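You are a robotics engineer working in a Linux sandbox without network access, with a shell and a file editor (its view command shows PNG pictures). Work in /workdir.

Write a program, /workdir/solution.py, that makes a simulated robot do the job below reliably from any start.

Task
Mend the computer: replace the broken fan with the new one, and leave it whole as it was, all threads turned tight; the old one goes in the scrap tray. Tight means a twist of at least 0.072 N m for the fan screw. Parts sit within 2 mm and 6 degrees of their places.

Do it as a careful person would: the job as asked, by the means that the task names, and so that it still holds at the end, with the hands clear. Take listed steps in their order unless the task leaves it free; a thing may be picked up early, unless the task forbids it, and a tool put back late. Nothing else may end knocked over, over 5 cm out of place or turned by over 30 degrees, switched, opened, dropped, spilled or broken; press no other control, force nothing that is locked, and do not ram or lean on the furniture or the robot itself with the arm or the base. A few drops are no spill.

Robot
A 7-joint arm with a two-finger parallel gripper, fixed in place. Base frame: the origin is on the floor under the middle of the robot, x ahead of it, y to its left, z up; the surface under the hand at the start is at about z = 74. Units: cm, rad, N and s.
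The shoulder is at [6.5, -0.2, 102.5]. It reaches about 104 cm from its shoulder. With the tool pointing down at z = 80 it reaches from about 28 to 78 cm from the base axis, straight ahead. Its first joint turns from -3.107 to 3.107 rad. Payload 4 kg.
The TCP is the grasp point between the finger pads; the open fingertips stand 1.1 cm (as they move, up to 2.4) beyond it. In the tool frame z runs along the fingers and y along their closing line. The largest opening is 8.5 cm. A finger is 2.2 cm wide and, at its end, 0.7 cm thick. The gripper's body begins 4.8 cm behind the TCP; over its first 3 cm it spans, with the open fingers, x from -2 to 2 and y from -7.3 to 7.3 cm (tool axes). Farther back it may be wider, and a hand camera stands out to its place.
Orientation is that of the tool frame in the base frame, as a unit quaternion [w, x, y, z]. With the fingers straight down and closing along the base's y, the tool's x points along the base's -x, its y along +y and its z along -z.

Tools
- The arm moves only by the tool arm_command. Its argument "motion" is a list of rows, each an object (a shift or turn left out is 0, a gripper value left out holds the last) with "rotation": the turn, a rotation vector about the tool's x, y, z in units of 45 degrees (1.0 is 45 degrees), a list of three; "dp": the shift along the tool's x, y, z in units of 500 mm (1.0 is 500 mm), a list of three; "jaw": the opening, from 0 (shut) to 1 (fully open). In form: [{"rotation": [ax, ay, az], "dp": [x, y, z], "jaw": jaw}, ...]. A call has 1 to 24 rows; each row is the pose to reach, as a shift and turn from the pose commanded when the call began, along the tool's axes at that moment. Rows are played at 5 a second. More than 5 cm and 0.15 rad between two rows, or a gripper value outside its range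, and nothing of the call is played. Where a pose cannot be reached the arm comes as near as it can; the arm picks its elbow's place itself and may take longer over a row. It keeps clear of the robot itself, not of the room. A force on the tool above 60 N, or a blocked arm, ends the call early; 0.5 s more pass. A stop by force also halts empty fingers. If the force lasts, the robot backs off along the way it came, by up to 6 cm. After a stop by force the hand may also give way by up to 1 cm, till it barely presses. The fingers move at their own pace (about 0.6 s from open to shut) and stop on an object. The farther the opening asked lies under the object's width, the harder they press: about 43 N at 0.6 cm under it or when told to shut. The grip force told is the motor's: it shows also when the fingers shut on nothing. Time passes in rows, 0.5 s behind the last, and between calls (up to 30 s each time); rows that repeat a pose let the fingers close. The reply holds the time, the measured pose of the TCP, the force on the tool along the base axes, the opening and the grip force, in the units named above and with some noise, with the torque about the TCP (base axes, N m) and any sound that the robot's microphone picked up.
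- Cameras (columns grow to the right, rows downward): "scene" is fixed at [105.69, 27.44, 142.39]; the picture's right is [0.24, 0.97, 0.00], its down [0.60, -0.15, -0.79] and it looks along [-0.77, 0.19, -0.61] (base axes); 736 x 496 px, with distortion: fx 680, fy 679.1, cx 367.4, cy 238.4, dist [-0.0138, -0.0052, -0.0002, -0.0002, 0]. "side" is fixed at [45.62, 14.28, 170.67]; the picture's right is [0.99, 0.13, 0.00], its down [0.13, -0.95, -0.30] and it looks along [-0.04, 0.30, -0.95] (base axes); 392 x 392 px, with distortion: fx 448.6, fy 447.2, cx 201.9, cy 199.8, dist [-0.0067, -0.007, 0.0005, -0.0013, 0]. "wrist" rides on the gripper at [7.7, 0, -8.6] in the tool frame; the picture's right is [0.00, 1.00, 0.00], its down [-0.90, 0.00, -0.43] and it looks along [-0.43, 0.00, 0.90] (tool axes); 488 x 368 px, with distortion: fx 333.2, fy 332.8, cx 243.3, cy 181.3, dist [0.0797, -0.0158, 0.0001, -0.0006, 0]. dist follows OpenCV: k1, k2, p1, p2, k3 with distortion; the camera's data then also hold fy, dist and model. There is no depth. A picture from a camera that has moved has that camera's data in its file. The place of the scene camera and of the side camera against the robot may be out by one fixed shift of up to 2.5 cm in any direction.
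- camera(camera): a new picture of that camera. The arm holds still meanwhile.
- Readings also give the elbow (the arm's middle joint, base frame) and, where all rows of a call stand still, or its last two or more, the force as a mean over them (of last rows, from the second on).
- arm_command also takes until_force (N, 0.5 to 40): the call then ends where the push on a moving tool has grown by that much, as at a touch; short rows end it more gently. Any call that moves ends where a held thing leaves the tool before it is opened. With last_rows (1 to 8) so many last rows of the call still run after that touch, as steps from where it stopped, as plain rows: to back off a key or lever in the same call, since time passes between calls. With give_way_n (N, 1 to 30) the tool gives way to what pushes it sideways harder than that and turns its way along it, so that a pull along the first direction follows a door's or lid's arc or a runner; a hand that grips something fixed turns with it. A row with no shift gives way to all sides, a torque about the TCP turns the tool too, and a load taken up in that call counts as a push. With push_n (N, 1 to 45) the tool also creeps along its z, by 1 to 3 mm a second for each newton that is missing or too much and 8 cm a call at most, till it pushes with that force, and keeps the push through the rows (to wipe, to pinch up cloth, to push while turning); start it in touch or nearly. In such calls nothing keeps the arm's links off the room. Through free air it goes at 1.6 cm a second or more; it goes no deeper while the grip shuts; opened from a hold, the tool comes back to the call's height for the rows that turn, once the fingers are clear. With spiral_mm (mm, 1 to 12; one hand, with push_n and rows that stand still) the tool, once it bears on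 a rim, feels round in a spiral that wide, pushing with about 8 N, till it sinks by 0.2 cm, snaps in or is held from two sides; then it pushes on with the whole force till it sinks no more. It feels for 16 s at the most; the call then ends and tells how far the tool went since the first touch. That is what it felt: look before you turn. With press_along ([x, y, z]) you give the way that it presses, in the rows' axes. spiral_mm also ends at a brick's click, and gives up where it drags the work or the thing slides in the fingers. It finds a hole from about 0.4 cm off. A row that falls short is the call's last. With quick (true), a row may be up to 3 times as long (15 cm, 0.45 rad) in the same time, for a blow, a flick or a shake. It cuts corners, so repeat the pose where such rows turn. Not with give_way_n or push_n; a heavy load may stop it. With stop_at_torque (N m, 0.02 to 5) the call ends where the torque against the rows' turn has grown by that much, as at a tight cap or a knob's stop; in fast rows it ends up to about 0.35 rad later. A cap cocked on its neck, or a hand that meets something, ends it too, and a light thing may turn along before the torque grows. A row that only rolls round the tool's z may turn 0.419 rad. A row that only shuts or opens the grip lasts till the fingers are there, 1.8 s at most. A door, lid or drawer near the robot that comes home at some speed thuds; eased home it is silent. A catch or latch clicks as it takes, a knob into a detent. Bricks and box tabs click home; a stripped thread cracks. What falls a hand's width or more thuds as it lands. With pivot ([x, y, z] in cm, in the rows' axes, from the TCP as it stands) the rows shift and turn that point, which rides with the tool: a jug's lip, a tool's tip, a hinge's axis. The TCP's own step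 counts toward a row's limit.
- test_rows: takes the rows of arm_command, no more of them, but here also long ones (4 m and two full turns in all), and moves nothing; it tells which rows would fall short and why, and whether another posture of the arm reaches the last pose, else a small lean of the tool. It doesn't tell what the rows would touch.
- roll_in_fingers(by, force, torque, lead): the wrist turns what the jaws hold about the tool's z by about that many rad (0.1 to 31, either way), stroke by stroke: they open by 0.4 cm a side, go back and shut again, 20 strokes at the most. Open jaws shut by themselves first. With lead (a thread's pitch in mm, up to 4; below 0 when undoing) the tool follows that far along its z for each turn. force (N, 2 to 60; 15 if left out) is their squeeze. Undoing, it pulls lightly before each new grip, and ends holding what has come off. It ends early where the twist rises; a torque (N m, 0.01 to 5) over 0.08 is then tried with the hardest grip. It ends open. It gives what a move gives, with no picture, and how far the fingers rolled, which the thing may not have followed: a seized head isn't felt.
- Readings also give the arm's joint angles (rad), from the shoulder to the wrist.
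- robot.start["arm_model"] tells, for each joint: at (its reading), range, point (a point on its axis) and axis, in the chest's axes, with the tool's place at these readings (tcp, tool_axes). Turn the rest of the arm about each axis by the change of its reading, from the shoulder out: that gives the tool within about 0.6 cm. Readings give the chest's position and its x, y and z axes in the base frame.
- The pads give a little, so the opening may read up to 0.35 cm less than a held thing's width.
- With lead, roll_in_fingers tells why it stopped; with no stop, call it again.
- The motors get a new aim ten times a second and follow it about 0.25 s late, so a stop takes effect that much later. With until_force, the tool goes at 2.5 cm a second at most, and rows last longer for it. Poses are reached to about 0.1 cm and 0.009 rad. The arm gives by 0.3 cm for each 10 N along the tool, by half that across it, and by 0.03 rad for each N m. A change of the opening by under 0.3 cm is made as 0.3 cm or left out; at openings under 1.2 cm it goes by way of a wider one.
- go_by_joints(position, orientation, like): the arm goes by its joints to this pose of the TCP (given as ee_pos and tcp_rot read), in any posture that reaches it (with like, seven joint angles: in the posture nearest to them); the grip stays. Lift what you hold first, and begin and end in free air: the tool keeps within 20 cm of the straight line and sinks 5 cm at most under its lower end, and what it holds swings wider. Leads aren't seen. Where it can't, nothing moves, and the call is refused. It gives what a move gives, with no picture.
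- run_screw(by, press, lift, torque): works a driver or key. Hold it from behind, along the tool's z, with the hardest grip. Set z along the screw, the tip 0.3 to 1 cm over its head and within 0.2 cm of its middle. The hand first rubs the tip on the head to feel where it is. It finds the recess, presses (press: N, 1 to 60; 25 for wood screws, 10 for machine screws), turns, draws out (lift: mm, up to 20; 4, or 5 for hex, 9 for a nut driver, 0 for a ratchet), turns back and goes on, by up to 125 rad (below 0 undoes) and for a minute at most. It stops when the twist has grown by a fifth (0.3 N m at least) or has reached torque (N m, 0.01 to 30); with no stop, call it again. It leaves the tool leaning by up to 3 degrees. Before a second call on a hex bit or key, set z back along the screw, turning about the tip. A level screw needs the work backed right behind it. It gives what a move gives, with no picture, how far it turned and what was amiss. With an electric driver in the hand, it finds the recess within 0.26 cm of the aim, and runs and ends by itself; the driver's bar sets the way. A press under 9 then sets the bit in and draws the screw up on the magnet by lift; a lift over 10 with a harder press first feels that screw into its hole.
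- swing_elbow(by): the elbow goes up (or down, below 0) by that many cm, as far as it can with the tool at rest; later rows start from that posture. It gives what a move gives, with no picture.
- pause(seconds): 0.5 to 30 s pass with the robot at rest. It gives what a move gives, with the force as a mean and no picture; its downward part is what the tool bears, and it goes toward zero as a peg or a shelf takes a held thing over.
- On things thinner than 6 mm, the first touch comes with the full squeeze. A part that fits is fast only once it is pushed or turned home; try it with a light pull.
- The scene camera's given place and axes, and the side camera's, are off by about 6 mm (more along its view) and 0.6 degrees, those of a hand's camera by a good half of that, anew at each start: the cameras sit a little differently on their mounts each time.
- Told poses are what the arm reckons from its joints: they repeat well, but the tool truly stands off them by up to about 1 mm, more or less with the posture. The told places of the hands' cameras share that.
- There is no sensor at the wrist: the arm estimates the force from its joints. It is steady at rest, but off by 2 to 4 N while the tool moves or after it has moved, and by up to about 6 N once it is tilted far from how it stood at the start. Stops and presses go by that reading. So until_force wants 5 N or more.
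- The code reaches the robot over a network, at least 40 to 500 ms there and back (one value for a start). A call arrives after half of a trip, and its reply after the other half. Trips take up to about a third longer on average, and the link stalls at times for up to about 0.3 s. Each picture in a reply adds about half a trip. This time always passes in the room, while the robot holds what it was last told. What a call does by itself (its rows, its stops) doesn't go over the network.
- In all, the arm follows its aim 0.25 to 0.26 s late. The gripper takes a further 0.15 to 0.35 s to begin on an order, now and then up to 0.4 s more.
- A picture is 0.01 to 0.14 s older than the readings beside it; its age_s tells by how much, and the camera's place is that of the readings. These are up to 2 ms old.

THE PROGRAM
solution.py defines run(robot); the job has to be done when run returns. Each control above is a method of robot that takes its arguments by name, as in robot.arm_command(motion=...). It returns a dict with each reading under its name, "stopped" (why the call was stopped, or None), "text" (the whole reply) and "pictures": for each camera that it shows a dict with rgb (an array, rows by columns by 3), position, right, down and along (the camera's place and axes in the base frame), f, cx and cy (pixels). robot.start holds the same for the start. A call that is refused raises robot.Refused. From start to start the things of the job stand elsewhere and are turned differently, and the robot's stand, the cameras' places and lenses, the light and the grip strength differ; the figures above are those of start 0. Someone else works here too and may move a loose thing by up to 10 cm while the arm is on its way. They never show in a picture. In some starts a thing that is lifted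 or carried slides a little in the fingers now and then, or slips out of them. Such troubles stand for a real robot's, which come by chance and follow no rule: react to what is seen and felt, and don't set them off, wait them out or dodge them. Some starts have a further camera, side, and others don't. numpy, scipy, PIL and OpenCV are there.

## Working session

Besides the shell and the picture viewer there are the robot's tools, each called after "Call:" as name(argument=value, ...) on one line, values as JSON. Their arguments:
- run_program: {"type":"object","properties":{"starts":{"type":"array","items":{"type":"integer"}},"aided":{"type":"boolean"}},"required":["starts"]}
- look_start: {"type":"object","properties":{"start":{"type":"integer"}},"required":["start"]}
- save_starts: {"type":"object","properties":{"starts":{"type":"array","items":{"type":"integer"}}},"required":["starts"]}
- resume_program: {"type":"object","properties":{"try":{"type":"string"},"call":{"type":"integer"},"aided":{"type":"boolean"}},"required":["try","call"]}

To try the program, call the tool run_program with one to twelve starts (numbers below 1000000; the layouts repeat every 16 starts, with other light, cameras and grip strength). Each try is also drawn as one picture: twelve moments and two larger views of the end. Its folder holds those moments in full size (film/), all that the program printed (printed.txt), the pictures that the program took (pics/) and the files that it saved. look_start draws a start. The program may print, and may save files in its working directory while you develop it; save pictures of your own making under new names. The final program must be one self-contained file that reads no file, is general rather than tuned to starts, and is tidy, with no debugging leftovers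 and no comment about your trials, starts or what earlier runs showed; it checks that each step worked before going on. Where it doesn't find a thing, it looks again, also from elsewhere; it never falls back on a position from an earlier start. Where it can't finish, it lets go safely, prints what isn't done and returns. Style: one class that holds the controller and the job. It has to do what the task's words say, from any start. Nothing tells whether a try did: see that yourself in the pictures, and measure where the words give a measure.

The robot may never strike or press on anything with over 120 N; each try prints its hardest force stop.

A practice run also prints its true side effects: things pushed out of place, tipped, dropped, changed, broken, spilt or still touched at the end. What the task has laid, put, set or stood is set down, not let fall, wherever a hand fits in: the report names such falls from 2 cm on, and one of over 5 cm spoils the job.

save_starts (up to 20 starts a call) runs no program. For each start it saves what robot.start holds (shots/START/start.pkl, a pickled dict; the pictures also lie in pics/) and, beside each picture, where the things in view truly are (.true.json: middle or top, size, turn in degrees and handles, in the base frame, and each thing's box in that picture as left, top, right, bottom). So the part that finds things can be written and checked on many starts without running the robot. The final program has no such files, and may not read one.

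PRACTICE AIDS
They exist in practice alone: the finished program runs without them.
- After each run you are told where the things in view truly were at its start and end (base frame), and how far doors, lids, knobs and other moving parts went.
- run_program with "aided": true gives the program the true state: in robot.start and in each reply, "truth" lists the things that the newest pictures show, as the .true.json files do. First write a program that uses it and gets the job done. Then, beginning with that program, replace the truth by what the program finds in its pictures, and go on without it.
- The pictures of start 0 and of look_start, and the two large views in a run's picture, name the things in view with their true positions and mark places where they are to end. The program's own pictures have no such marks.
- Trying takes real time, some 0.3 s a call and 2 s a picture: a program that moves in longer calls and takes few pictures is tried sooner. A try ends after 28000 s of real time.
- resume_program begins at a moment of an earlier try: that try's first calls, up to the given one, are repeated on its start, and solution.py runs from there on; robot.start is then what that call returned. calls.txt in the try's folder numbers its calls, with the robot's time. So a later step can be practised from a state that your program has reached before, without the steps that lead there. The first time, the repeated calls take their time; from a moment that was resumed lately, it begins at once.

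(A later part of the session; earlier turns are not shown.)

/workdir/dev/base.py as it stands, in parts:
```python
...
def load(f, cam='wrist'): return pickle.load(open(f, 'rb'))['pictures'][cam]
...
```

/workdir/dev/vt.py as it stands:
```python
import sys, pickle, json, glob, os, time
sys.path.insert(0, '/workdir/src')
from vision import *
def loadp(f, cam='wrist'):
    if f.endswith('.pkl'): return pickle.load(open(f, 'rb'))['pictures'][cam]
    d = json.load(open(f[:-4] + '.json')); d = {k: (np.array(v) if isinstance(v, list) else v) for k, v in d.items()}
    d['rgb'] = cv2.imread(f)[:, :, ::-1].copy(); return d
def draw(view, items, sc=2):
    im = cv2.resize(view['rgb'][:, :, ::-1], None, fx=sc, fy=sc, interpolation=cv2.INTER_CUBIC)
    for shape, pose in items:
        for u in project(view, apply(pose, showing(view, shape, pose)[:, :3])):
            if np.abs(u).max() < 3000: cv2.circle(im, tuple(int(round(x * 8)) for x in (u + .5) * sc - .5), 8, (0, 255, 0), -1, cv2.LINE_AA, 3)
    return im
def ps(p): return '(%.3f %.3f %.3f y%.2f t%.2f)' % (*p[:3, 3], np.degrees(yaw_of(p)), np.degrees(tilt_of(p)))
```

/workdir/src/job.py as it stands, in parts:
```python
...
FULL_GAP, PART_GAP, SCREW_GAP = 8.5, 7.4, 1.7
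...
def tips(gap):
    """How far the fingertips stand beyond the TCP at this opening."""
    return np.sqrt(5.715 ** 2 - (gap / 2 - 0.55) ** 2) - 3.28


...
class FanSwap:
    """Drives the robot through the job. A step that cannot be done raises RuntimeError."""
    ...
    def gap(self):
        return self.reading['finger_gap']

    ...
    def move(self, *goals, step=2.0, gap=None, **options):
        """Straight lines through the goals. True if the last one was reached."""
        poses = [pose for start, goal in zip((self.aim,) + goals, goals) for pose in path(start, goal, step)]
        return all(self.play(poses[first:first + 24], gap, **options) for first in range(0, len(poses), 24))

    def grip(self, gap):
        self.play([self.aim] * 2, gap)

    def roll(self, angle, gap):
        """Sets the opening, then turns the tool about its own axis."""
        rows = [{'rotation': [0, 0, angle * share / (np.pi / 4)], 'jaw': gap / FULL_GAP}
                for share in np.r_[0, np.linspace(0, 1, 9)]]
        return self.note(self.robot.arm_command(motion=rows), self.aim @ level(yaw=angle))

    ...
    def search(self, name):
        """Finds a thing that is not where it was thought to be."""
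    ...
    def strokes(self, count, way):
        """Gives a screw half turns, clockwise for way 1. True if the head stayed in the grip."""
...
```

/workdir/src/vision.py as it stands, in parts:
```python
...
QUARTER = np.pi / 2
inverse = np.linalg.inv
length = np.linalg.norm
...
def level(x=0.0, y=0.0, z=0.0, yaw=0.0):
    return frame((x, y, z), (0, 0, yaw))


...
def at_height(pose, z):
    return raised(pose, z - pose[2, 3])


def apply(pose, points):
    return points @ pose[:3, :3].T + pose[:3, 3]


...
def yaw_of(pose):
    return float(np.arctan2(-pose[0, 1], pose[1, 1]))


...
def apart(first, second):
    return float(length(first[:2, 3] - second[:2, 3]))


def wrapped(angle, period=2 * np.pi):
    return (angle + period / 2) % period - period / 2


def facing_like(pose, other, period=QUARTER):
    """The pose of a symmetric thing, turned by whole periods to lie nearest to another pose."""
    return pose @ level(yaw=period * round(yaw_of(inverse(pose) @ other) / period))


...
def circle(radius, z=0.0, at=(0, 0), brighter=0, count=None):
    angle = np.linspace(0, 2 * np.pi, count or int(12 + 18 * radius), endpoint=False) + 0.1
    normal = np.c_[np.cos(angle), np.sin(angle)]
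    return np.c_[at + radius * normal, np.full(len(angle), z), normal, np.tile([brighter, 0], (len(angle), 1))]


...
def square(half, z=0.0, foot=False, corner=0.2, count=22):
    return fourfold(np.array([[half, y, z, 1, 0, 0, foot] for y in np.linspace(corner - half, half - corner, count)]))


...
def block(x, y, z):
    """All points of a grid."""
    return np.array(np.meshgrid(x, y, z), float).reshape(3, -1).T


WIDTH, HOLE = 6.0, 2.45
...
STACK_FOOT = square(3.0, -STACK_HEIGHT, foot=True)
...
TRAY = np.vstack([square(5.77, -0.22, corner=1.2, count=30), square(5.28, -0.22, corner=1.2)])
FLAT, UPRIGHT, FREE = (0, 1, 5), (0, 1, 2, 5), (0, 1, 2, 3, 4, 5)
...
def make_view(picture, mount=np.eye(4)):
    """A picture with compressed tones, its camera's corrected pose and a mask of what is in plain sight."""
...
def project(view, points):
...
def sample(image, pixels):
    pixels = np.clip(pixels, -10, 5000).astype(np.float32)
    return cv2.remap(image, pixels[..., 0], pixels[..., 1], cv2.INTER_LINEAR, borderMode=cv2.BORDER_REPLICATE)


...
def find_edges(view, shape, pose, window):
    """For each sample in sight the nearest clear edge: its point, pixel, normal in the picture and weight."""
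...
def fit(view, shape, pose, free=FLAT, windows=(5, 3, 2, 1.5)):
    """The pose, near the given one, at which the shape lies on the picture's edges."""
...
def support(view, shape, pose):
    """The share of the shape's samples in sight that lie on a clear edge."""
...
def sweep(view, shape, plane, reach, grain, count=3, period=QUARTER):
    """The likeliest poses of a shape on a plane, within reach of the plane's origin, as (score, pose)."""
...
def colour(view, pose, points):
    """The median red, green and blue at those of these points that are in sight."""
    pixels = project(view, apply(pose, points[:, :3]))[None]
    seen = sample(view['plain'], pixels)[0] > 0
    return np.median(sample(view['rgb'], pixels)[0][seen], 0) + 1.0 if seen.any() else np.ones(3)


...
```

View /workdir/dev/out.png

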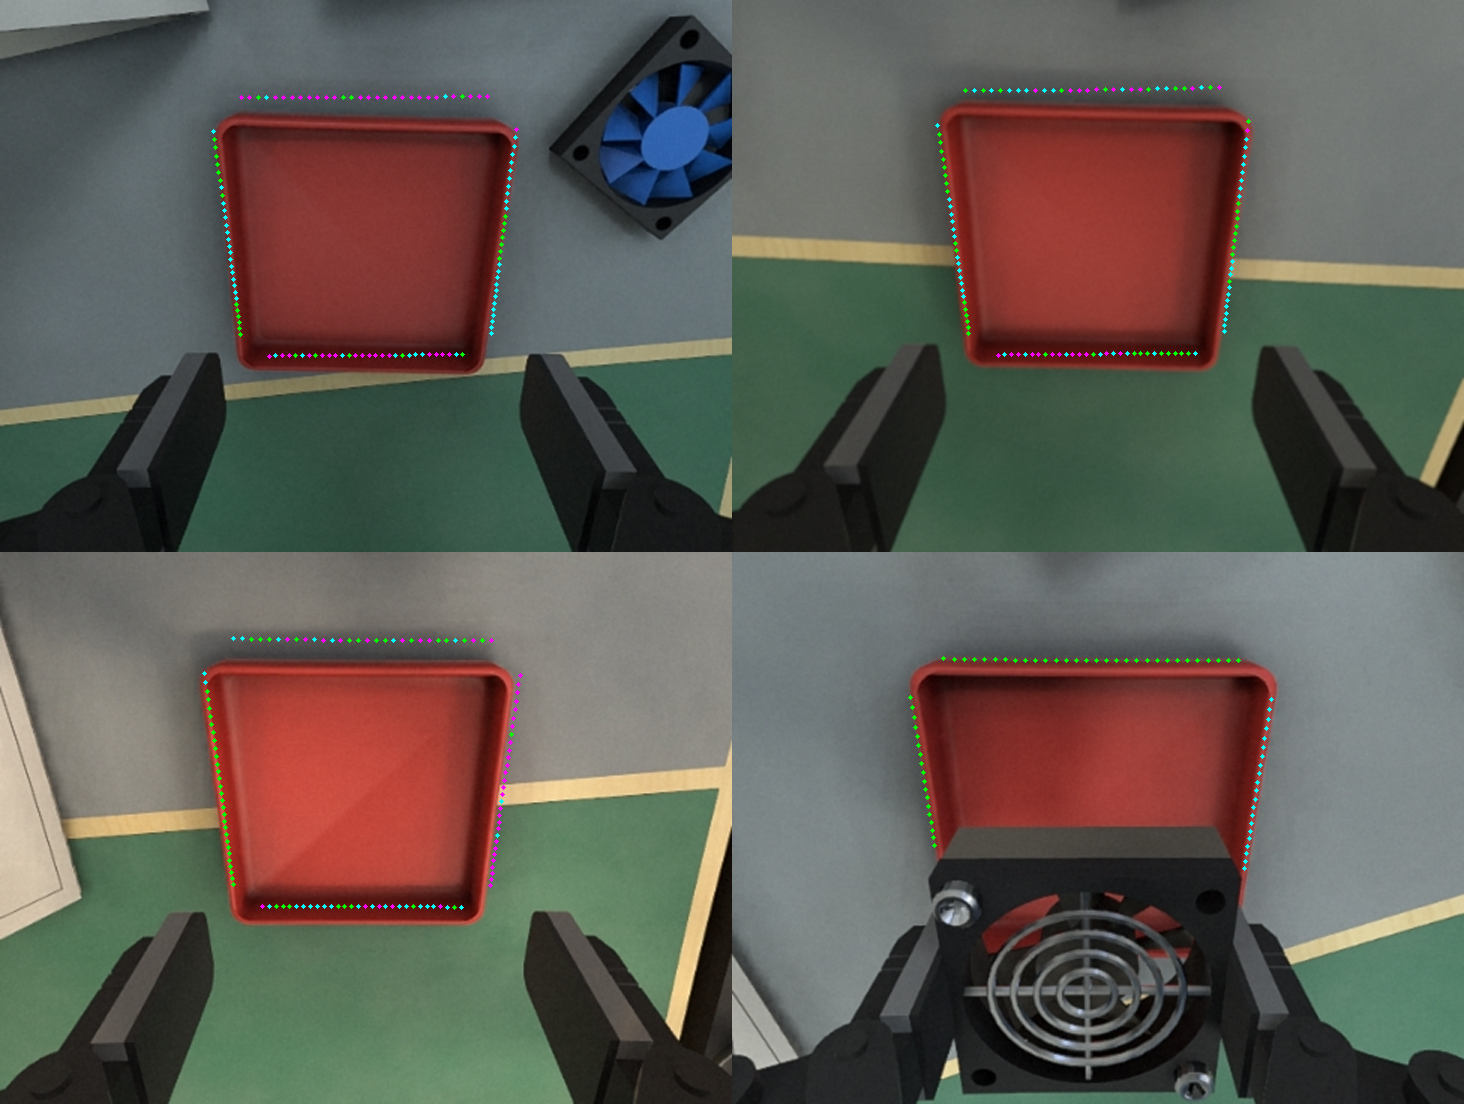

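```bash
cd /workdir/dev && cat > t7.py <<'E'
from data import *
import pickle
D=pickle.load(open('/tmp/D.pkl','rb'))
S=[]
for run,f,v,vm,it,tool in D:
    for n,p,g in it['spots']:
        if n=='tray' and apart(g,tool)<3:
            g=at_height(g,76.2)
            p=fit(vm,TRAY,sweep(vm,TRAY,g,2,0.1,1)[0][1]); S.append((vm,p))
print(len(S))
for half in (5.7,5.74,5.77,5.8,5.83):
    print(half,end=' ')
    for z in (-0.05,-0.15,-0.22,-0.3,-0.4):
        o=square(half,z,corner=1.2,count=30)
        s=[support(vm,o,fit(vm,o,p,FLAT,(3,2,1.5))) for vm,p in S]
        print('z%.2f'%z,np.round(np.percentile(s,[0,10,50]),2),end=' ')
    print()
o=square(5.77,-0.22,corner=1.2,count=30)
# per-side residuals in cm
R=[]
for vm,p in S:
    p=fit(vm,o,p)
    pts,px,nr,w=find_edges(vm,o,p,3)
    r=np.sum((px-project(vm,apply(p,pts)))*nr,1)
    cam=apply(inverse(p),vm['pose'][:3,3]); c=cam[:2]/length(cam[:2]); side=np.round(pts[:,:2]/5.77*0.51)
    row=[]
    for d in ([c[0],c[1]],[-c[1],c[0]],[-c[0],-c[1]],[c[1],-c[0]]):
        k=(side@d>0.7)&(w>0.3); row.append(np.median(r[k]) if k.sum()>3 else np.nan)
    R.append(row)
print(np.round(np.nanpercentile(R,[0,10,50,90,100],axis=0),2))
E
time python t7.py
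```

```text
58
5.7 z-0.05 [0.46 0.51 0.75] z-0.15 [0.57 0.74 0.97] z-0.22 [0.   0.75 0.93] z-0.30 [0.   0.7  0.75] z-0.40 [0.5  0.51 0.68] 
5.74 z-0.05 [0.51 0.52 0.75] z-0.15 [0.68 0.71 0.75] z-0.22 [0.49 0.68 0.77] z-0.30 [0.49 0.71 0.97] z-0.40 [0.66 0.73 0.75] 
5.77 z-0.05 [0.5  0.52 0.75] z-0.15 [0.51 0.53 0.75] z-0.22 [0.56 0.62 0.74] z-0.30 [0.48 0.7  0.75] z-0.40 [0.02 0.7  0.96] 
5.8 z-0.05 [0.41 0.56 0.73] z-0.15 [0.5  0.52 0.75] z-0.22 [0.51 0.52 0.75] z-0.30 [0.51 0.62 0.74] z-0.40 [0.48 0.71 0.75] 
5.83 z-0.05 [0.5  0.62 0.73] z-0.15 [0.41 0.53 0.73] z-0.22 [0.48 0.51 0.74] z-0.30 [0.5  0.54 0.75] z-0.40 [0.53 0.65 0.74] 
[[-0.27 -2.82 -0.98 -3.11]
 [-0.2  -2.38 -0.84 -1.76]
 [-0.05 -0.07 -0.29  0.02]
 [ 0.04  1.02  0.1   1.19]
 [ 0.26  1.6   0.68  1.85]]
real	1m1.958s
user	1m0.669s
sys	0m1.535s
```

```bash
cd /workdir/dev && python - <<'E'
import json,glob
for s in range(16):
    f=glob.glob(f'/workdir/shots/{s}/pics/*scene.true.json')[0]
    d=json.load(open(f)); th=d if isinstance(d,list) else d.get('things',d)
    print([(t['size'],t['foot_top_z']) for t in th if 'tray' in t['name'] and 'centre' in t],end=' ')
print()
E
cat > t8.py <<'E'
from data import *
import pickle
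D=pickle.load(open('/tmp/D.pkl','rb'))
S=[]
for run,f,v,vm,it,tool in D:
    for n,p,g in it['spots']:
        if n=='tray' and apart(g,tool)<3:
            g=at_height(g,76.2)
            p=fit(vm,TRAY,sweep(vm,TRAY,g,2,0.1,1)[0][1]); S.append((vm,p))
for half,z in ((5.66,-0.1),(5.68,-0.1),(5.68,-0.15),(5.7,-0.18),(5.72,-0.22),(5.74,-0.3),(5.76,-0.35)):
    o=square(half,z,corner=1.2,count=30)
    R=[];s=[]
    for vm,p in S:
        p=fit(vm,o,p); s.append(support(vm,o,p))
        pts,px,nr,w=find_edges(vm,o,p,3)
        r=np.sum((px-project(vm,apply(p,pts)))*nr,1)
        cam=apply(inverse(p),vm['pose'][:3,3]); c=cam[:2]/length(cam[:2]); side=np.round(pts[:,:2]/half*0.51)
        row=[]
        for d in ([c[0],c[1]],[-c[1],c[0]],[-c[0],-c[1]],[c[1],-c[0]]):
            k=(side@d>0.7)&(w>0.3); row.append(np.median(r[k]) if k.sum()>3 else np.nan)
        R.append([row[0]+row[2],row[1]+row[3]])
    print(half,z,np.round(np.percentile(s,[0,10,50]),2),np.round(np.nanpercentile(R,[0,10,50,90,100],axis=0).T,1).tolist())
E
time python t8.py
```

```text
[([11.5, 11.5, 2.2], [74.0, 76.2])] [([11.5, 11.5, 2.2], [74.0, 76.2])] [([11.5, 11.5, 2.2], [74.0, 76.2])] [] [([11.5, 11.5, 2.2], [74.0, 76.2])] [] [] [] [] [] [([11.5, 11.5, 2.2], [74.0, 76.2])] [([11.5, 11.5, 2.2], [74.0, 76.2])] [([11.5, 11.5, 2.2], [74.0, 76.2])] [([11.5, 11.5, 2.2], [74.0, 76.2])] [([11.5, 11.5, 2.2], [74.0, 76.2])] [([11.5, 11.5, 2.2], [74.0, 76.2])] 
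5.66 -0.1 [0.55 0.82 0.99] [[-1.5, -0.9, -0.5, 0.9, 1.3], [-0.8, -0.2, 0.1, 0.5, 0.8]]
5.68 -0.1 [0.56 0.68 0.95] [[-1.2, -1.0, -0.5, 1.0, 1.5], [-1.4, -0.8, -0.5, -0.2, -0.0]]
5.68 -0.15 [0.6  0.75 0.97] [[-0.9, -0.8, -0.3, 1.2, 1.5], [-0.9, -0.4, 0.0, 0.4, 0.7]]
5.7 -0.18 [0.61 0.75 0.98] [[-1.0, -0.8, 0.7, 1.2, 1.6], [-1.3, -0.8, -0.3, -0.0, 0.3]]
5.72 -0.22 [0.57 0.74 0.98] [[-1.0, 0.3, 0.7, 1.1, 1.5], [-1.6, -1.0, -0.6, -0.2, 0.0]]
5.74 -0.3 [0.49 0.74 0.98] [[0.3, 0.4, 0.9, 1.4, 2.0], [-1.5, -1.0, -0.5, 0.1, 0.4]]
5.76 -0.35 [0.49 0.73 0.98] [[0.2, 0.3, 0.8, 1.3, 1.8], [-1.7, -1.1, -0.7, -0.0, 0.3]]
real	0m30.883s
user	0m29.243s
sys	0m1.882s
```

```bash
cd /workdir/dev && cat > t9.py <<'E'
from data import *
import pickle
D=pickle.load(open('/tmp/D.pkl','rb'))
A={'stack':[],'guard':[]}
for run,f,v,vm,it,tool in D:
    for n,p,g in it['spots']:
        if n==it['held'] and n in A and p is not None:
            p=facing_like(p,level())  if abs(wrapped(yaw_of(p),np.pi/2))<0.6 else p
            def sh(pose): return [float(colour(v,pose,circle(0.38,0.4,(s*HOLE,s*HOLE))).mean()) for s in (-1,1)]
            def hole(pose): return [support(v,circle(0.285,at=(s*HOLE,s*HOLE),count=16),pose) for s in (-1,1)]
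            def ring(pose):
                out=[]
                for s in (-1,1):
                    px=project(v,apply(pose,block(np.linspace(-.3,.3,7),np.linspace(-.3,.3,7),[0.4])+[s*HOLE,s*HOLE,0]))[None]
                    seen=sample(v['plain'],px)[0]>0
                    out.append(np.percentile(sample(v['tone'],px)[0][seen].mean(1),70) if seen.sum()>20 else np.nan)
                return out
            q=p@level(yaw=QUARTER)
            A[n].append([support(v,STACK_FOOT,p)]+sh(p)+sh(q)+ring(p)+ring(q))
for n in A:
    print(n,len(A[n])); print(np.round(np.nanpercentile(A[n],[0,10,50,90,100],axis=0),2))
a=np.array(A['guard']+A['stack']); print(np.round(np.sort(a[:,2]/a[:,3:5].max(1))[:10],2), np.round(np.sort(a[:,6]/np.nanmax(a[:,7:9],1))[:10],2))
E
python t9.py; cat > t10.py <<'E'
from vt import *
S={'both':TRAY,'outer':square(5.67,-0.13,corner=1.2,count=30)}
for key,shape in S.items():
    bad=[];marg=[]
    for s in range(76):
        st=pickle.load(open(f'/workdir/shots/{s}/start.pkl','rb')); v=make_view(st['pictures']['scene'])
        L=[(37.5,57.7),(39,62.6),(14.2,39.8),(13.7,35.8),(33.2,52.7),(30.3,54.6),(19.8,42.7),(37.3,50.6),(28.8,64),(29.3,52),(25.4,47.5),(24,56.5),(26,51.5),(36.2,52.5),(28.3,46.7),(24.4,43.6)][s%16]
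        mid=v['pose'][:3,3]+v['pose'][:3,2]*(74-v['pose'][2,3])/v['pose'][2,2]
        F=sweep(v,shape,level(*mid[:2],76.2),50,0.2,count=6)
        def red(p): r,g,b=colour(v,p,square(5.5,corner=1.2)); return r>1.35*max(g,b)
        F=[(k,p) for k,(sc,p) in enumerate(F) if red(p)]
        if not F or length(F[0][1][:2,3]-L)>5: bad.append(s)
        else: marg.append(F[0][0])
    print(key,bad,np.bincount(marg))
E
time python t10.py
```

```text
stack 31
[[  0.14  38.    30.17  22.83  14.83   0.49   0.51   0.32   0.34]
 [  0.32  45.    39.    24.33  19.17   0.51   0.53   0.32   0.38]
 [  1.    73.17  57.67  29.17  32.83   0.6    0.62   0.35   0.42]
 [  1.   109.17  77.17  34.    52.83   0.71   0.72   0.38   0.6 ]
 [  1.   140.    94.    48.5   65.5    0.75   0.8    0.45   0.7 ]]
guard 39
[[0.0000e+00 5.8670e+01 3.0330e+01 2.6670e+01 2.1000e+01 5.9000e-01
  4.8000e-01 3.4000e-01 3.3000e-01]
 [1.4000e-01 7.0630e+01 3.4470e+01 2.8100e+01 2.7730e+01 6.2000e-01
  5.5000e-01 3.5000e-01 3.8000e-01]
 [3.2000e-01 1.1650e+02 5.8330e+01 3.2170e+01 3.7170e+01 7.0000e-01
  6.2000e-01 3.7000e-01 4.7000e-01]
 [8.2000e-01 1.4167e+02 9.6400e+01 3.8200e+01 4.8000e+01 7.7000e-01
  6.7000e-01 4.2000e-01 6.2000e-01]
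 [1.0000e+00 1.5283e+02 1.0483e+02 4.0330e+01 5.3000e+01 8.1000e-01
  8.2000e-01 4.3000e-01 7.2000e-01]]
[0.51 0.55 0.62 0.66 0.74 0.76 0.77 0.84 0.95 0.95] [0.86 0.88 0.89 0.9  0.93 0.95 0.96 0.96 0.99 1.  ]
both [] [76]
outer [] [75  1]
real	3m7.619s
user	3m3.584s
sys	0m4.637s
```

```bash
cd /workdir && cat > dev/e3.py <<'E'


def truth(rep):
    return {(t['name'] + ('2' if t['name'] == 'fan screw' and any(u['name'] == 'fan screw' for u in rep['truth'][:i]) else '')): t for i, t in enumerate(rep['truth']) if 'centre' in t}
def run(robot):
    s = FanSwap(robot); s.table = 74.0
    base = s.aim
    for z in (77.9, 77.85, 77.8, 77.75, 77.7, 77.65, 77.6, 77.5):
        s.move(at_height(base, 79))
        s.move(at_height(base, z), step=0.4)
        s.grip(0); zz = s.reading['ee_pos'][2]
        s.move(at_height(base, z + 0.8))
        T = truth(robot.camera(camera='wrist'))
        print(z, zz, 'tip under guard by %.2f' % (75.9 - zz + tips(6)), T['finger guard']['centre'][2], T['broken fan']['centre'][2], s.gap())
        s.move(at_height(base, z), step=0.2); s.grip(7.4)
E
cat src/vision.py src/job.py dev/e3.py > solution.py; grep -h -A6 'take(guard' runs/028*/log.txt runs/020*/log.txt | grep -E 'grip\(0' | cut -c1-100;  grep -h -A7 'take(guard' runs/028*/log.txt runs/020*/log.txt | grep -E 'grip\(0' | awk '{print $7}' | tr '\n' ' '
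cd dev; cat > t9.py <<'E'
from data import *
import pickle
D=pickle.load(open('/tmp/D.pkl','rb'))
A={'hand':[],'free':[]}
for run,f,v,vm,it,tool in D:
    for n,p,g in it['spots']:
        if n in ('stack','guard') and p is not None:
            if abs(wrapped(yaw_of(p),np.pi/2))>0.6: continue
            p=facing_like(p,level())
            def sh(pose):
                out=[]
                for s in (-1,1):
                    px=project(v,apply(pose,np.vstack([circle(r,0,(s*HOLE,s*HOLE),count=24) for r in (0.38,0.46)])[:,:3]))[None]
                    seen=sample(v['plain'],px)[0]>0
                    out.append(np.mean(sample(v['rgb'],px)[0][seen]) if seen.sum()>12 else np.nan)
                return out
            a,b=sh(p),sh(p@level(yaw=QUARTER))
            A['hand' if n==it['held'] else 'free'].append([np.nanmin(a)/np.nanmax(b),np.nanmean(a)/np.nanmean(b),np.nanmax(b)/np.nanmin(b)])
for n in A:
    print(n,len(A[n])); print(np.round(np.nanpercentile(A[n],[0,10,50,90,100],axis=0),2))
E
python t9.py
```

```text
 456.3     grip(0) -> None p[39.08, 62.62, 77.85] e[ 0.02 -0.    0.  ] F[2.0, 0.6, -0.4] gap5.99/32 
 452.4     grip(0) -> None p[13.88, 35.69, 77.78] e[-0.01 -0.02 -0.04] F[1.5, 0.5, 0.3] gap6.01/21  
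 529.3     grip(0) -> None p[33.49, 52.63, 77.87] e[0.02 0.03 0.04] F[-1.0, -0.8, -1.4] gap5.99/36  
 496.7     grip(0) -> None p[30.46, 54.65, 77.83] e[ 0.   -0.02  0.  ] F[-1.4, 0.1, 1.3] gap6.00/31 
 507.1     grip(0) -> None p[20.17, 42.93, 77.75] e[ 0.03 -0.01 -0.03] F[-0.6, 0.4, -1.0] gap5.98/27
 552.0     grip(0) -> None p[28.82, 64.07, 77.85] e[-0.02 -0.04  0.  ] F[1.0, 0.7, 0.3] gap6.01/30  
 509.9     grip(0) -> None p[25.39, 47.6, 77.79] e[ 0.    0.01 -0.03] F[0.8, 2.2, 1.7] gap6.01/35  
 590.5     grip(0) -> None p[36.41, 52.5, 77.79] e[ 0.03  0.04 -0.02] F[0.5, 0.5, 0.8] gap6.00/39  
 446.8     grip(0) -> None p[28.3, 46.97, 77.81] e[-0.05  0.04 -0.04] F[-0.9, 0.7, 1.5] gap6.01/24  
 451.1     grip(0) -> None p[37.69, 57.57, 77.84] e[-0.04  0.06  0.01] F[2.0, 0.7, 0.8] gap5.99/43  
 496.4     grip(0) -> None p[14.53, 39.91, 77.84] e[ 0.   -0.03 -0.01] F[-0.6, 0.9, 0.3] gap6.00/25 
77.85] 77.78] 77.87] 77.83] 77.75] 77.85] 77.79] 77.81] 77.79] 77.81] 77.84] 77.84] hand 70
[[0.72 0.95 1.  ]
 [0.89 1.15 1.02]
 [1.44 1.68 1.09]
 [1.69 1.89 1.4 ]
 [1.93 2.2  1.77]]
free 123
[[0.99 1.21 1.  ]
 [1.18 1.4  1.04]
 [1.4  1.62 1.15]
 [1.69 1.85 1.34]
 [1.84 2.08 1.43]]
```

Call:
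resume_program(try="runs/020_start2", call=167, aided=true)

```text
start 2: the program ran to its end; ended at 563 s after 56 calls; force stops 0; side effects: none; picture: runs/029_start2/film.png
truly, at the start (base frame, cm): new fan middle [27.7, 36.4, 74.7], turned -85.0 degrees; finger guard middle [40.0, 37.9, 80.3], turned 0.0 degrees; fan screw middle [37.6, 35.4, 79.5], turned 0.0 degrees; fan screw middle [42.5, 40.3, 79.5], turned 0.0 degrees; broken fan middle [40.0, 37.9, 79.1], turned 0.0 degrees; scrap tray top [14.2, 39.8, 74.4], turned 175.0 degrees; mini computer middle [40.0, 37.9, 77.2], turned 0.0 degrees; leaflet middle [32.0, 60.9, 87.3], turned -5.0 degrees; scrap tray middle [14.2, 39.8, 75.1], turned 175.0 degrees; yellow cross screwdriver middle [56.5, 32.5, 75.5], turned 31.0 degrees
truly, at the end (base frame, cm): new fan middle [40.4, 38.3, 79.1], turned -91.0 degrees; finger guard middle [14.4, 40.0, 76.3], turned -5.0 degrees; fan screw middle [11.8, 37.7, 75.9], turned -95.0 degrees; fan screw middle [17.1, 42.2, 75.9], turned 143.0 degrees; broken fan middle [14.3, 39.9, 75.1], turned -5.0 degrees; scrap tray top [14.2, 39.8, 74.4], turned 175.0 degrees; scrap tray middle [14.2, 39.8, 75.1], turned 175.0 degrees; mini computer middle [40.3, 38.3, 77.2], turned -1.0 degrees; leaflet middle [32.0, 60.9, 87.3], turned -5.0 degrees; yellow cross screwdriver middle [56.5, 32.5, 75.5], turned 31.0 degrees
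77.9 77.97 tip under guard by -0.19 77.2 75.1 6.0
77.85 77.91 tip under guard by -0.13 77.1 75.1 6.0
77.8 77.8 tip under guard by -0.02 77.2 75.1 6.0
77.75 77.8 tip under guard by -0.02 77.1 75.1 6.0
77.7 77.8 tip under guard by -0.02 77.0 75.1 6.0
77.65 77.74 tip under guard by 0.04 77.1 75.1 6.0
77.6 77.73 tip under guard by 0.05 77.1 75.1 6.0
77.5 77.7 tip under guard by 0.08 77.0 75.1 6.0
```

```bash
cd /workdir && for s in 19 25; do t=$(grep -m1 'strokes(' runs/028_start$s/log.txt | awk '{print $1}'); grep " $t s" runs/028_start$s/calls.txt; done; for f in runs/028*/log.txt; do grep -h 'roll(.*, 0)' $f | sed 's/.*gap[0-9.]*\/\([0-9]*\).*/\1/' | sort -n | awk '{a[NR]=$1} END {printf "%s-%s ", a[1], a[NR]}'; done; cat > dev/e4.py <<'E'


def run(robot):
    s = FanSwap(robot); s.table = 74.0
    def yaw():
        T = [t for t in robot.camera(camera='wrist')['truth'] + robot.camera(camera='scene')['truth'] if t['name'] == 'fan screw' and 'centre' in t]
        T = [t for t in T if length(np.array(t['centre'][:2]) - s.aim[:2, 3]) < 1]
        return int(T[0]['yaw']) if T else None
    out = []
    s.strokes(2, -1); out.append(yaw())
    s.roll(-np.pi, SCREW_GAP)
    for k in range(16):
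        s.roll(np.pi, 0); r = s.reading
        s.roll(-np.pi, SCREW_GAP)
        out.append(yaw())
        if 'heard' in r['text']: print(k, [l for l in r['text'].split('\n') if 'heard' in l])
    print(r['finger_force'], out)
E
cat src/vision.py src/job.py dev/e4.py > solution.py
```

```text
26 92.8 s arm_command
26 99.3 s arm_command
31-32 20-21 35-36 30-32 26-28 38-40 29-30 42-43 34-36 29-30 38-40 24-26 
```

Call:
resume_program(try="runs/028_start19", call=26, aided=true)

```text
start 19: the program ran to its end; ended at 227 s after 71 calls; force stops 0; side effects: mc guard is still touched; picture: runs/030_start19/film.png
truly, at the start (base frame, cm): new fan middle [27.0, 31.4, 74.7], turned -58.0 degrees; finger guard middle [40.0, 37.9, 80.3], turned 0.0 degrees; fan screw middle [37.6, 35.4, 79.5], turned 0.0 degrees; fan screw middle [42.5, 40.3, 79.5], turned 0.0 degrees; broken fan middle [40.0, 37.9, 79.1], turned 0.0 degrees; scrap tray top [13.7, 35.8, 74.4], turned 177.0 degrees; mini computer middle [40.0, 37.9, 77.2], turned 0.0 degrees; scrap tray middle [13.7, 35.8, 75.1], turned 177.0 degrees; leaflet middle [45.9, 62.5, 87.3], turned -2.0 degrees
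truly, at the end (base frame, cm): new fan middle [27.0, 31.4, 74.7], turned -58.0 degrees; finger guard middle [39.9, 37.8, 80.3], turned 0.0 degrees; fan screw middle [37.5, 35.3, 79.5], turned -36.0 degrees; fan screw middle [42.4, 40.2, 79.5], turned 1.0 degrees; broken fan middle [39.9, 37.8, 79.1], turned 0.0 degrees; scrap tray top [13.7, 35.8, 74.4], turned 177.0 degrees; mini computer middle [39.9, 37.8, 77.2], turned 0.0 degrees; yellow cross screwdriver middle [56.9, 32.2, 75.5], turned 31.0 degrees; scrap tray middle [13.7, 35.8, 75.1], turned 177.0 degrees; leaflet middle [45.9, 62.5, 87.3], turned -2.0 degrees
21.1 [-17, 165, -1, -9, -12, -15, -17, -20, -22, -25, -26, -28, -29, -31, -33, -34, -36]
```

Call:
resume_program(try="runs/028_start25", call=26, aided=true)

```text
start 25: the program ran to its end; ended at 253 s after 71 calls; force stops 0; side effects: mc guard is still touched; picture: runs/031_start25/film.png
truly, at the start (base frame, cm): new fan middle [29.5, 37.2, 74.7], turned -95.0 degrees; finger guard middle [50.0, 42.9, 80.3], turned 0.0 degrees; fan screw middle [47.6, 40.4, 79.5], turned 0.0 degrees; fan screw middle [52.5, 45.3, 79.5], turned 0.0 degrees; broken fan middle [50.0, 42.9, 79.1], turned 0.0 degrees; scrap tray top [29.3, 52.0, 74.4], turned -6.0 degrees
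truly, at the end (base frame, cm): new fan middle [29.5, 37.2, 74.7], turned -95.0 degrees; finger guard middle [49.8, 43.1, 80.3], turned -3.0 degrees; fan screw middle [47.2, 40.8, 79.5], turned -36.0 degrees; fan screw middle [52.3, 45.5, 79.5], turned -2.0 degrees; broken fan middle [49.8, 43.1, 79.1], turned -3.0 degrees; scrap tray top [29.3, 52.0, 74.4], turned -6.0 degrees; mini computer middle [49.8, 43.1, 77.2], turned -3.0 degrees; yellow cross screwdriver middle [67.5, 37.4, 75.5], turned 25.0 degrees; scrap tray middle [29.3, 52.0, 75.1], turned -6.0 degrees; leaflet middle [49.1, 77.9, 87.3], turned -3.0 degrees
43.1 [1, -178, 5, -21, -24, -25, -26, -27, -28, -29, -30, -31, -32, -33, -34, -35, -36]
```

```bash
cd /workdir && cat > dev/e4.py <<'E'


def run(robot):
    s = FanSwap(robot); s.table = 74.0
    def yaw():
        T = [t for t in robot.camera(camera='wrist')['truth'] + robot.camera(camera='scene')['truth'] if t['name'] == 'fan screw' and 'centre' in t]
        T = [t for t in T if length(np.array(t['centre'][:2]) - s.aim[:2, 3]) < 1]
        return int(T[0]['yaw']) if T else None
    out = []
    s.roll(np.pi, SCREW_GAP)
    for k in range(16):
        s.roll(-np.pi, 0); r = s.reading
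        s.roll(np.pi, SCREW_GAP)
        out.append(yaw())
        if len(out) > 1 and None not in out[-2:] and abs(out[-1] - out[-2]) > 60: break
    print(r['finger_force'], out)
E
cat src/vision.py src/job.py dev/e4.py > solution.py
```

```text
(no output)
```

Call:
resume_program(try="runs/030_start19", call=97, aided=true)

```text
start 19: the program ran to its end; ended at 245 s after 9 calls; force stops 0; side effects: mc guard is still touched; picture: runs/032_start19/film.png
truly, at the start (base frame, cm): new fan middle [27.0, 31.4, 74.7], turned -58.0 degrees; finger guard middle [40.0, 37.9, 80.3], turned 0.0 degrees; fan screw middle [37.6, 35.4, 79.5], turned 0.0 degrees; fan screw middle [42.5, 40.3, 79.5], turned 0.0 degrees; broken fan middle [40.0, 37.9, 79.1], turned 0.0 degrees; scrap tray top [13.7, 35.8, 74.4], turned 177.0 degrees; mini computer middle [40.0, 37.9, 77.2], turned 0.0 degrees; scrap tray middle [13.7, 35.8, 75.1], turned 177.0 degrees; leaflet middle [45.9, 62.5, 87.3], turned -2.0 degrees
truly, at the end (base frame, cm): new fan middle [27.0, 31.4, 74.7], turned -58.0 degrees; finger guard middle [40.0, 37.7, 80.3], turned 1.0 degrees; fan screw middle [37.5, 35.3, 79.6], turned -109.0 degrees; fan screw middle [42.4, 40.2, 79.5], turned 1.0 degrees; broken fan middle [40.0, 37.7, 79.1], turned 1.0 degrees; scrap tray top [13.7, 35.8, 74.4], turned 177.0 degrees; mini computer middle [40.0, 37.7, 77.2], turned 1.0 degrees; yellow cross screwdriver middle [56.9, 32.2, 75.5], turned 31.0 degrees; scrap tray middle [13.7, 35.8, 75.1], turned 177.0 degrees; leaflet middle [45.9, 62.5, 87.3], turned -2.0 degrees
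20.7 [70, -109]
```

```bash
cd /workdir && cat > dev/e5.py <<'E'


def run(robot):
    import re
    s = FanSwap(robot); s.table = 74.0
    def yaw():
        T = [t for t in robot.camera(camera='wrist')['truth'] if t['name'] == 'fan screw' and 'centre' in t]
        T = [t for t in T if length(np.array(t['centre'][:2]) - s.aim[:2, 3]) < 1]
        return int(T[0]['yaw']) if T else None
    def spin(a, n, **k):
        rep = robot.arm_command(motion=[{'rotation': [0, 0, a * i / n / (np.pi / 4)]} for i in range(1, n + 1)], **k)
        return rep
    spin(-0.8, 4)
    s.reading = robot.pause(seconds=0.5); s.aim = s.tool()
    s.grip(0)
    spin(-np.radians(130), 12)
    y = yaw(); print('start', y)
    for thr in (0.03, 0.05, 0.072, 0.09, 0.11, 0.14):
        out = []
        for rep in range(5):
            j0 = robot.pause(seconds=0.5)['joint angles'][6]
            r = spin(np.radians(y + 30), 24, stop_at_torque=thr)
            m = re.search(r'row (\d+)', r['stopped'] or '')
            y1 = yaw()
            out.append((y, int(m[1]) if m else None, round(y - np.degrees(abs(r['joint angles'][6] - j0))), y1))
            spin(-np.radians(120 - y1), 10); y = yaw()
        print(thr, out)
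    print(r['stopped'])
E
cat src/vision.py src/job.py dev/e5.py > solution.py
```

```text
(no output)
```

Call:
resume_program(try="runs/028_start25", call=26, aided=true)

```text
start 25: the program ran to its end; ended at 340 s after 155 calls; force stops 0; side effects: mc screw0 is still touched; picture: runs/033_start25/film.png
truly, at the start (base frame, cm): new fan middle [29.5, 37.2, 74.7], turned -95.0 degrees; finger guard middle [50.0, 42.9, 80.3], turned 0.0 degrees; fan screw middle [47.6, 40.4, 79.5], turned 0.0 degrees; fan screw middle [52.5, 45.3, 79.5], turned 0.0 degrees; broken fan middle [50.0, 42.9, 79.1], turned 0.0 degrees; scrap tray top [29.3, 52.0, 74.4], turned -6.0 degrees
truly, at the end (base frame, cm): new fan middle [29.5, 37.2, 74.7], turned -95.0 degrees; finger guard middle [50.0, 42.9, 80.3], turned 0.0 degrees; fan screw middle [47.5, 40.5, 79.6], turned 116.0 degrees; fan screw middle [52.4, 45.3, 79.5], turned 0.0 degrees; broken fan middle [50.0, 42.9, 79.1], turned 0.0 degrees; scrap tray top [29.3, 52.0, 74.4], turned -6.0 degrees; mini computer middle [50.0, 42.9, 77.2], turned 0.0 degrees; yellow cross screwdriver middle [67.5, 37.4, 75.5], turned 25.0 degrees; scrap tray middle [29.3, 52.0, 75.1], turned -6.0 degrees; leaflet middle [49.1, 77.9, 87.3], turned -3.0 degrees
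start 130
0.03 [(130, 7, 102, 98), (120, 4, 110, 108), (119, 4, 106, 104), (120, 7, 95, 90), (120, 9, 84, 78)]
0.05 [(120, 3, 116, 115), (119, 3, 112, 112), (120, 4, 110, 108), (120, 4, 108, 106), (120, 20, 25, 9)]
0.072 [(120, 3, 116, 115), (120, 22, 11, -6), (120, 18, 36, 20), (120, 13, 54, 42), (120, 4, 108, 105)]
0.09 [(121, 22, 13, -6), (119, 3, 106, 104), (120, 22, 13, -6), (120, 9, 80, 73), (120, 5, 97, 93)]
0.11 [(120, 7, 91, 86), (119, 9, 77, 70), (120, 6, 99, 96), (120, 8, 88, 82), (120, 14, 53, 41)]
0.14 [(120, None, -7, -14), (120, 23, 11, 0), (120, None, -7, -19), (107, 7, 77, 73), (120, 24, 0, -17)]
stopped in row 24: the torque grew by the amount asked; the commanded pose is now the measured one
```

```bash
cd /workdir && cat > dev/e6.py <<'E'


def run(robot):
    s = FanSwap(robot); s.table = 74.0
    def yaw():
        T = [t for t in robot.camera(camera='wrist')['truth'] if t['name'] == 'fan screw' and 'centre' in t]
        T = [t for t in T if length(np.array(t['centre'][:2]) - s.aim[:2, 3]) < 1]
        return int(T[0]['yaw']) if T else None
    home = s.aim @ level(yaw=-np.pi)
    s.roll(-np.pi / 2, SCREW_GAP)
    def back(pose):
        s.reading = robot.pause(seconds=0.5); s.aim = s.tool(); s.grip(SCREW_GAP); s.move(pose)
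    mid = s.aim
    def gauge(tag):
        out = []; y0 = yaw()
        for F in (4, 6, 8, 10, 12, 14, 16, 18, 21, 24, 28, 33, 40):
            r = robot.roll_in_fingers(by=-0.7, force=F); y = yaw(); out.append((F, y)); back(mid)
            if y - y0 > 15: break
        print(tag, y0, out)
    gauge('original')
    for n, gap in ((2, 0.8), (7, 0.8), (13, 0.8), (7, 0.0)):
        s.move(home); out = []
        for k in range(n):
            s.roll(np.pi, gap); f = s.reading['finger_force']; s.roll(-np.pi, SCREW_GAP); out.append(yaw())
        s.move(mid)
        gauge('%d strokes at %.0f N %s' % (n, f, out))
E
cat src/vision.py src/job.py dev/e6.py > solution.py
```

```text
(no output)
```

Call:
resume_program(try="runs/028_start25", call=26, aided=true)

```text
start 25: the program ran to its end; ended at 453 s after 136 calls; force stops 0; side effects: none; picture: runs/034_start25/film.png
truly, at the start (base frame, cm): new fan middle [29.5, 37.2, 74.7], turned -95.0 degrees; finger guard middle [50.0, 42.9, 80.3], turned 0.0 degrees; fan screw middle [47.6, 40.4, 79.5], turned 0.0 degrees; fan screw middle [52.5, 45.3, 79.5], turned 0.0 degrees; broken fan middle [50.0, 42.9, 79.1], turned 0.0 degrees; scrap tray top [29.3, 52.0, 74.4], turned -6.0 degrees
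truly, at the end (base frame, cm): new fan middle [29.5, 37.2, 74.7], turned -95.0 degrees; finger guard middle [49.9, 42.9, 80.3], turned -1.0 degrees; fan screw middle [47.4, 40.5, 79.5], turned 12.0 degrees; fan screw middle [52.4, 45.4, 79.5], turned 0.0 degrees; broken fan middle [49.9, 42.9, 79.1], turned -1.0 degrees; scrap tray top [29.3, 52.0, 74.4], turned -6.0 degrees; mini computer middle [49.9, 42.9, 77.2], turned -1.0 degrees; yellow cross screwdriver middle [67.5, 37.4, 75.5], turned 25.0 degrees; scrap tray middle [29.3, 52.0, 75.1], turned -6.0 degrees; leaflet middle [49.1, 77.9, 87.3], turned -3.0 degrees
original 0 [(4, 40)]
2 strokes at 3 N [25, 22] 22 [(4, 62)]
7 strokes at 4 N [14, 14, 13, 11, 10, -13, -13] -13 [(4, 22)]
13 strokes at 0 N [21, 19, 18, 15, 15, 14, 13, 13, 12, 12, 11, 10, 8] 8 [(4, 49)]
7 strokes at 43 N [-20, -22, -23, -24, -25, -26, -27] -27 [(4, -26), (6, -24), (8, 12)]
```

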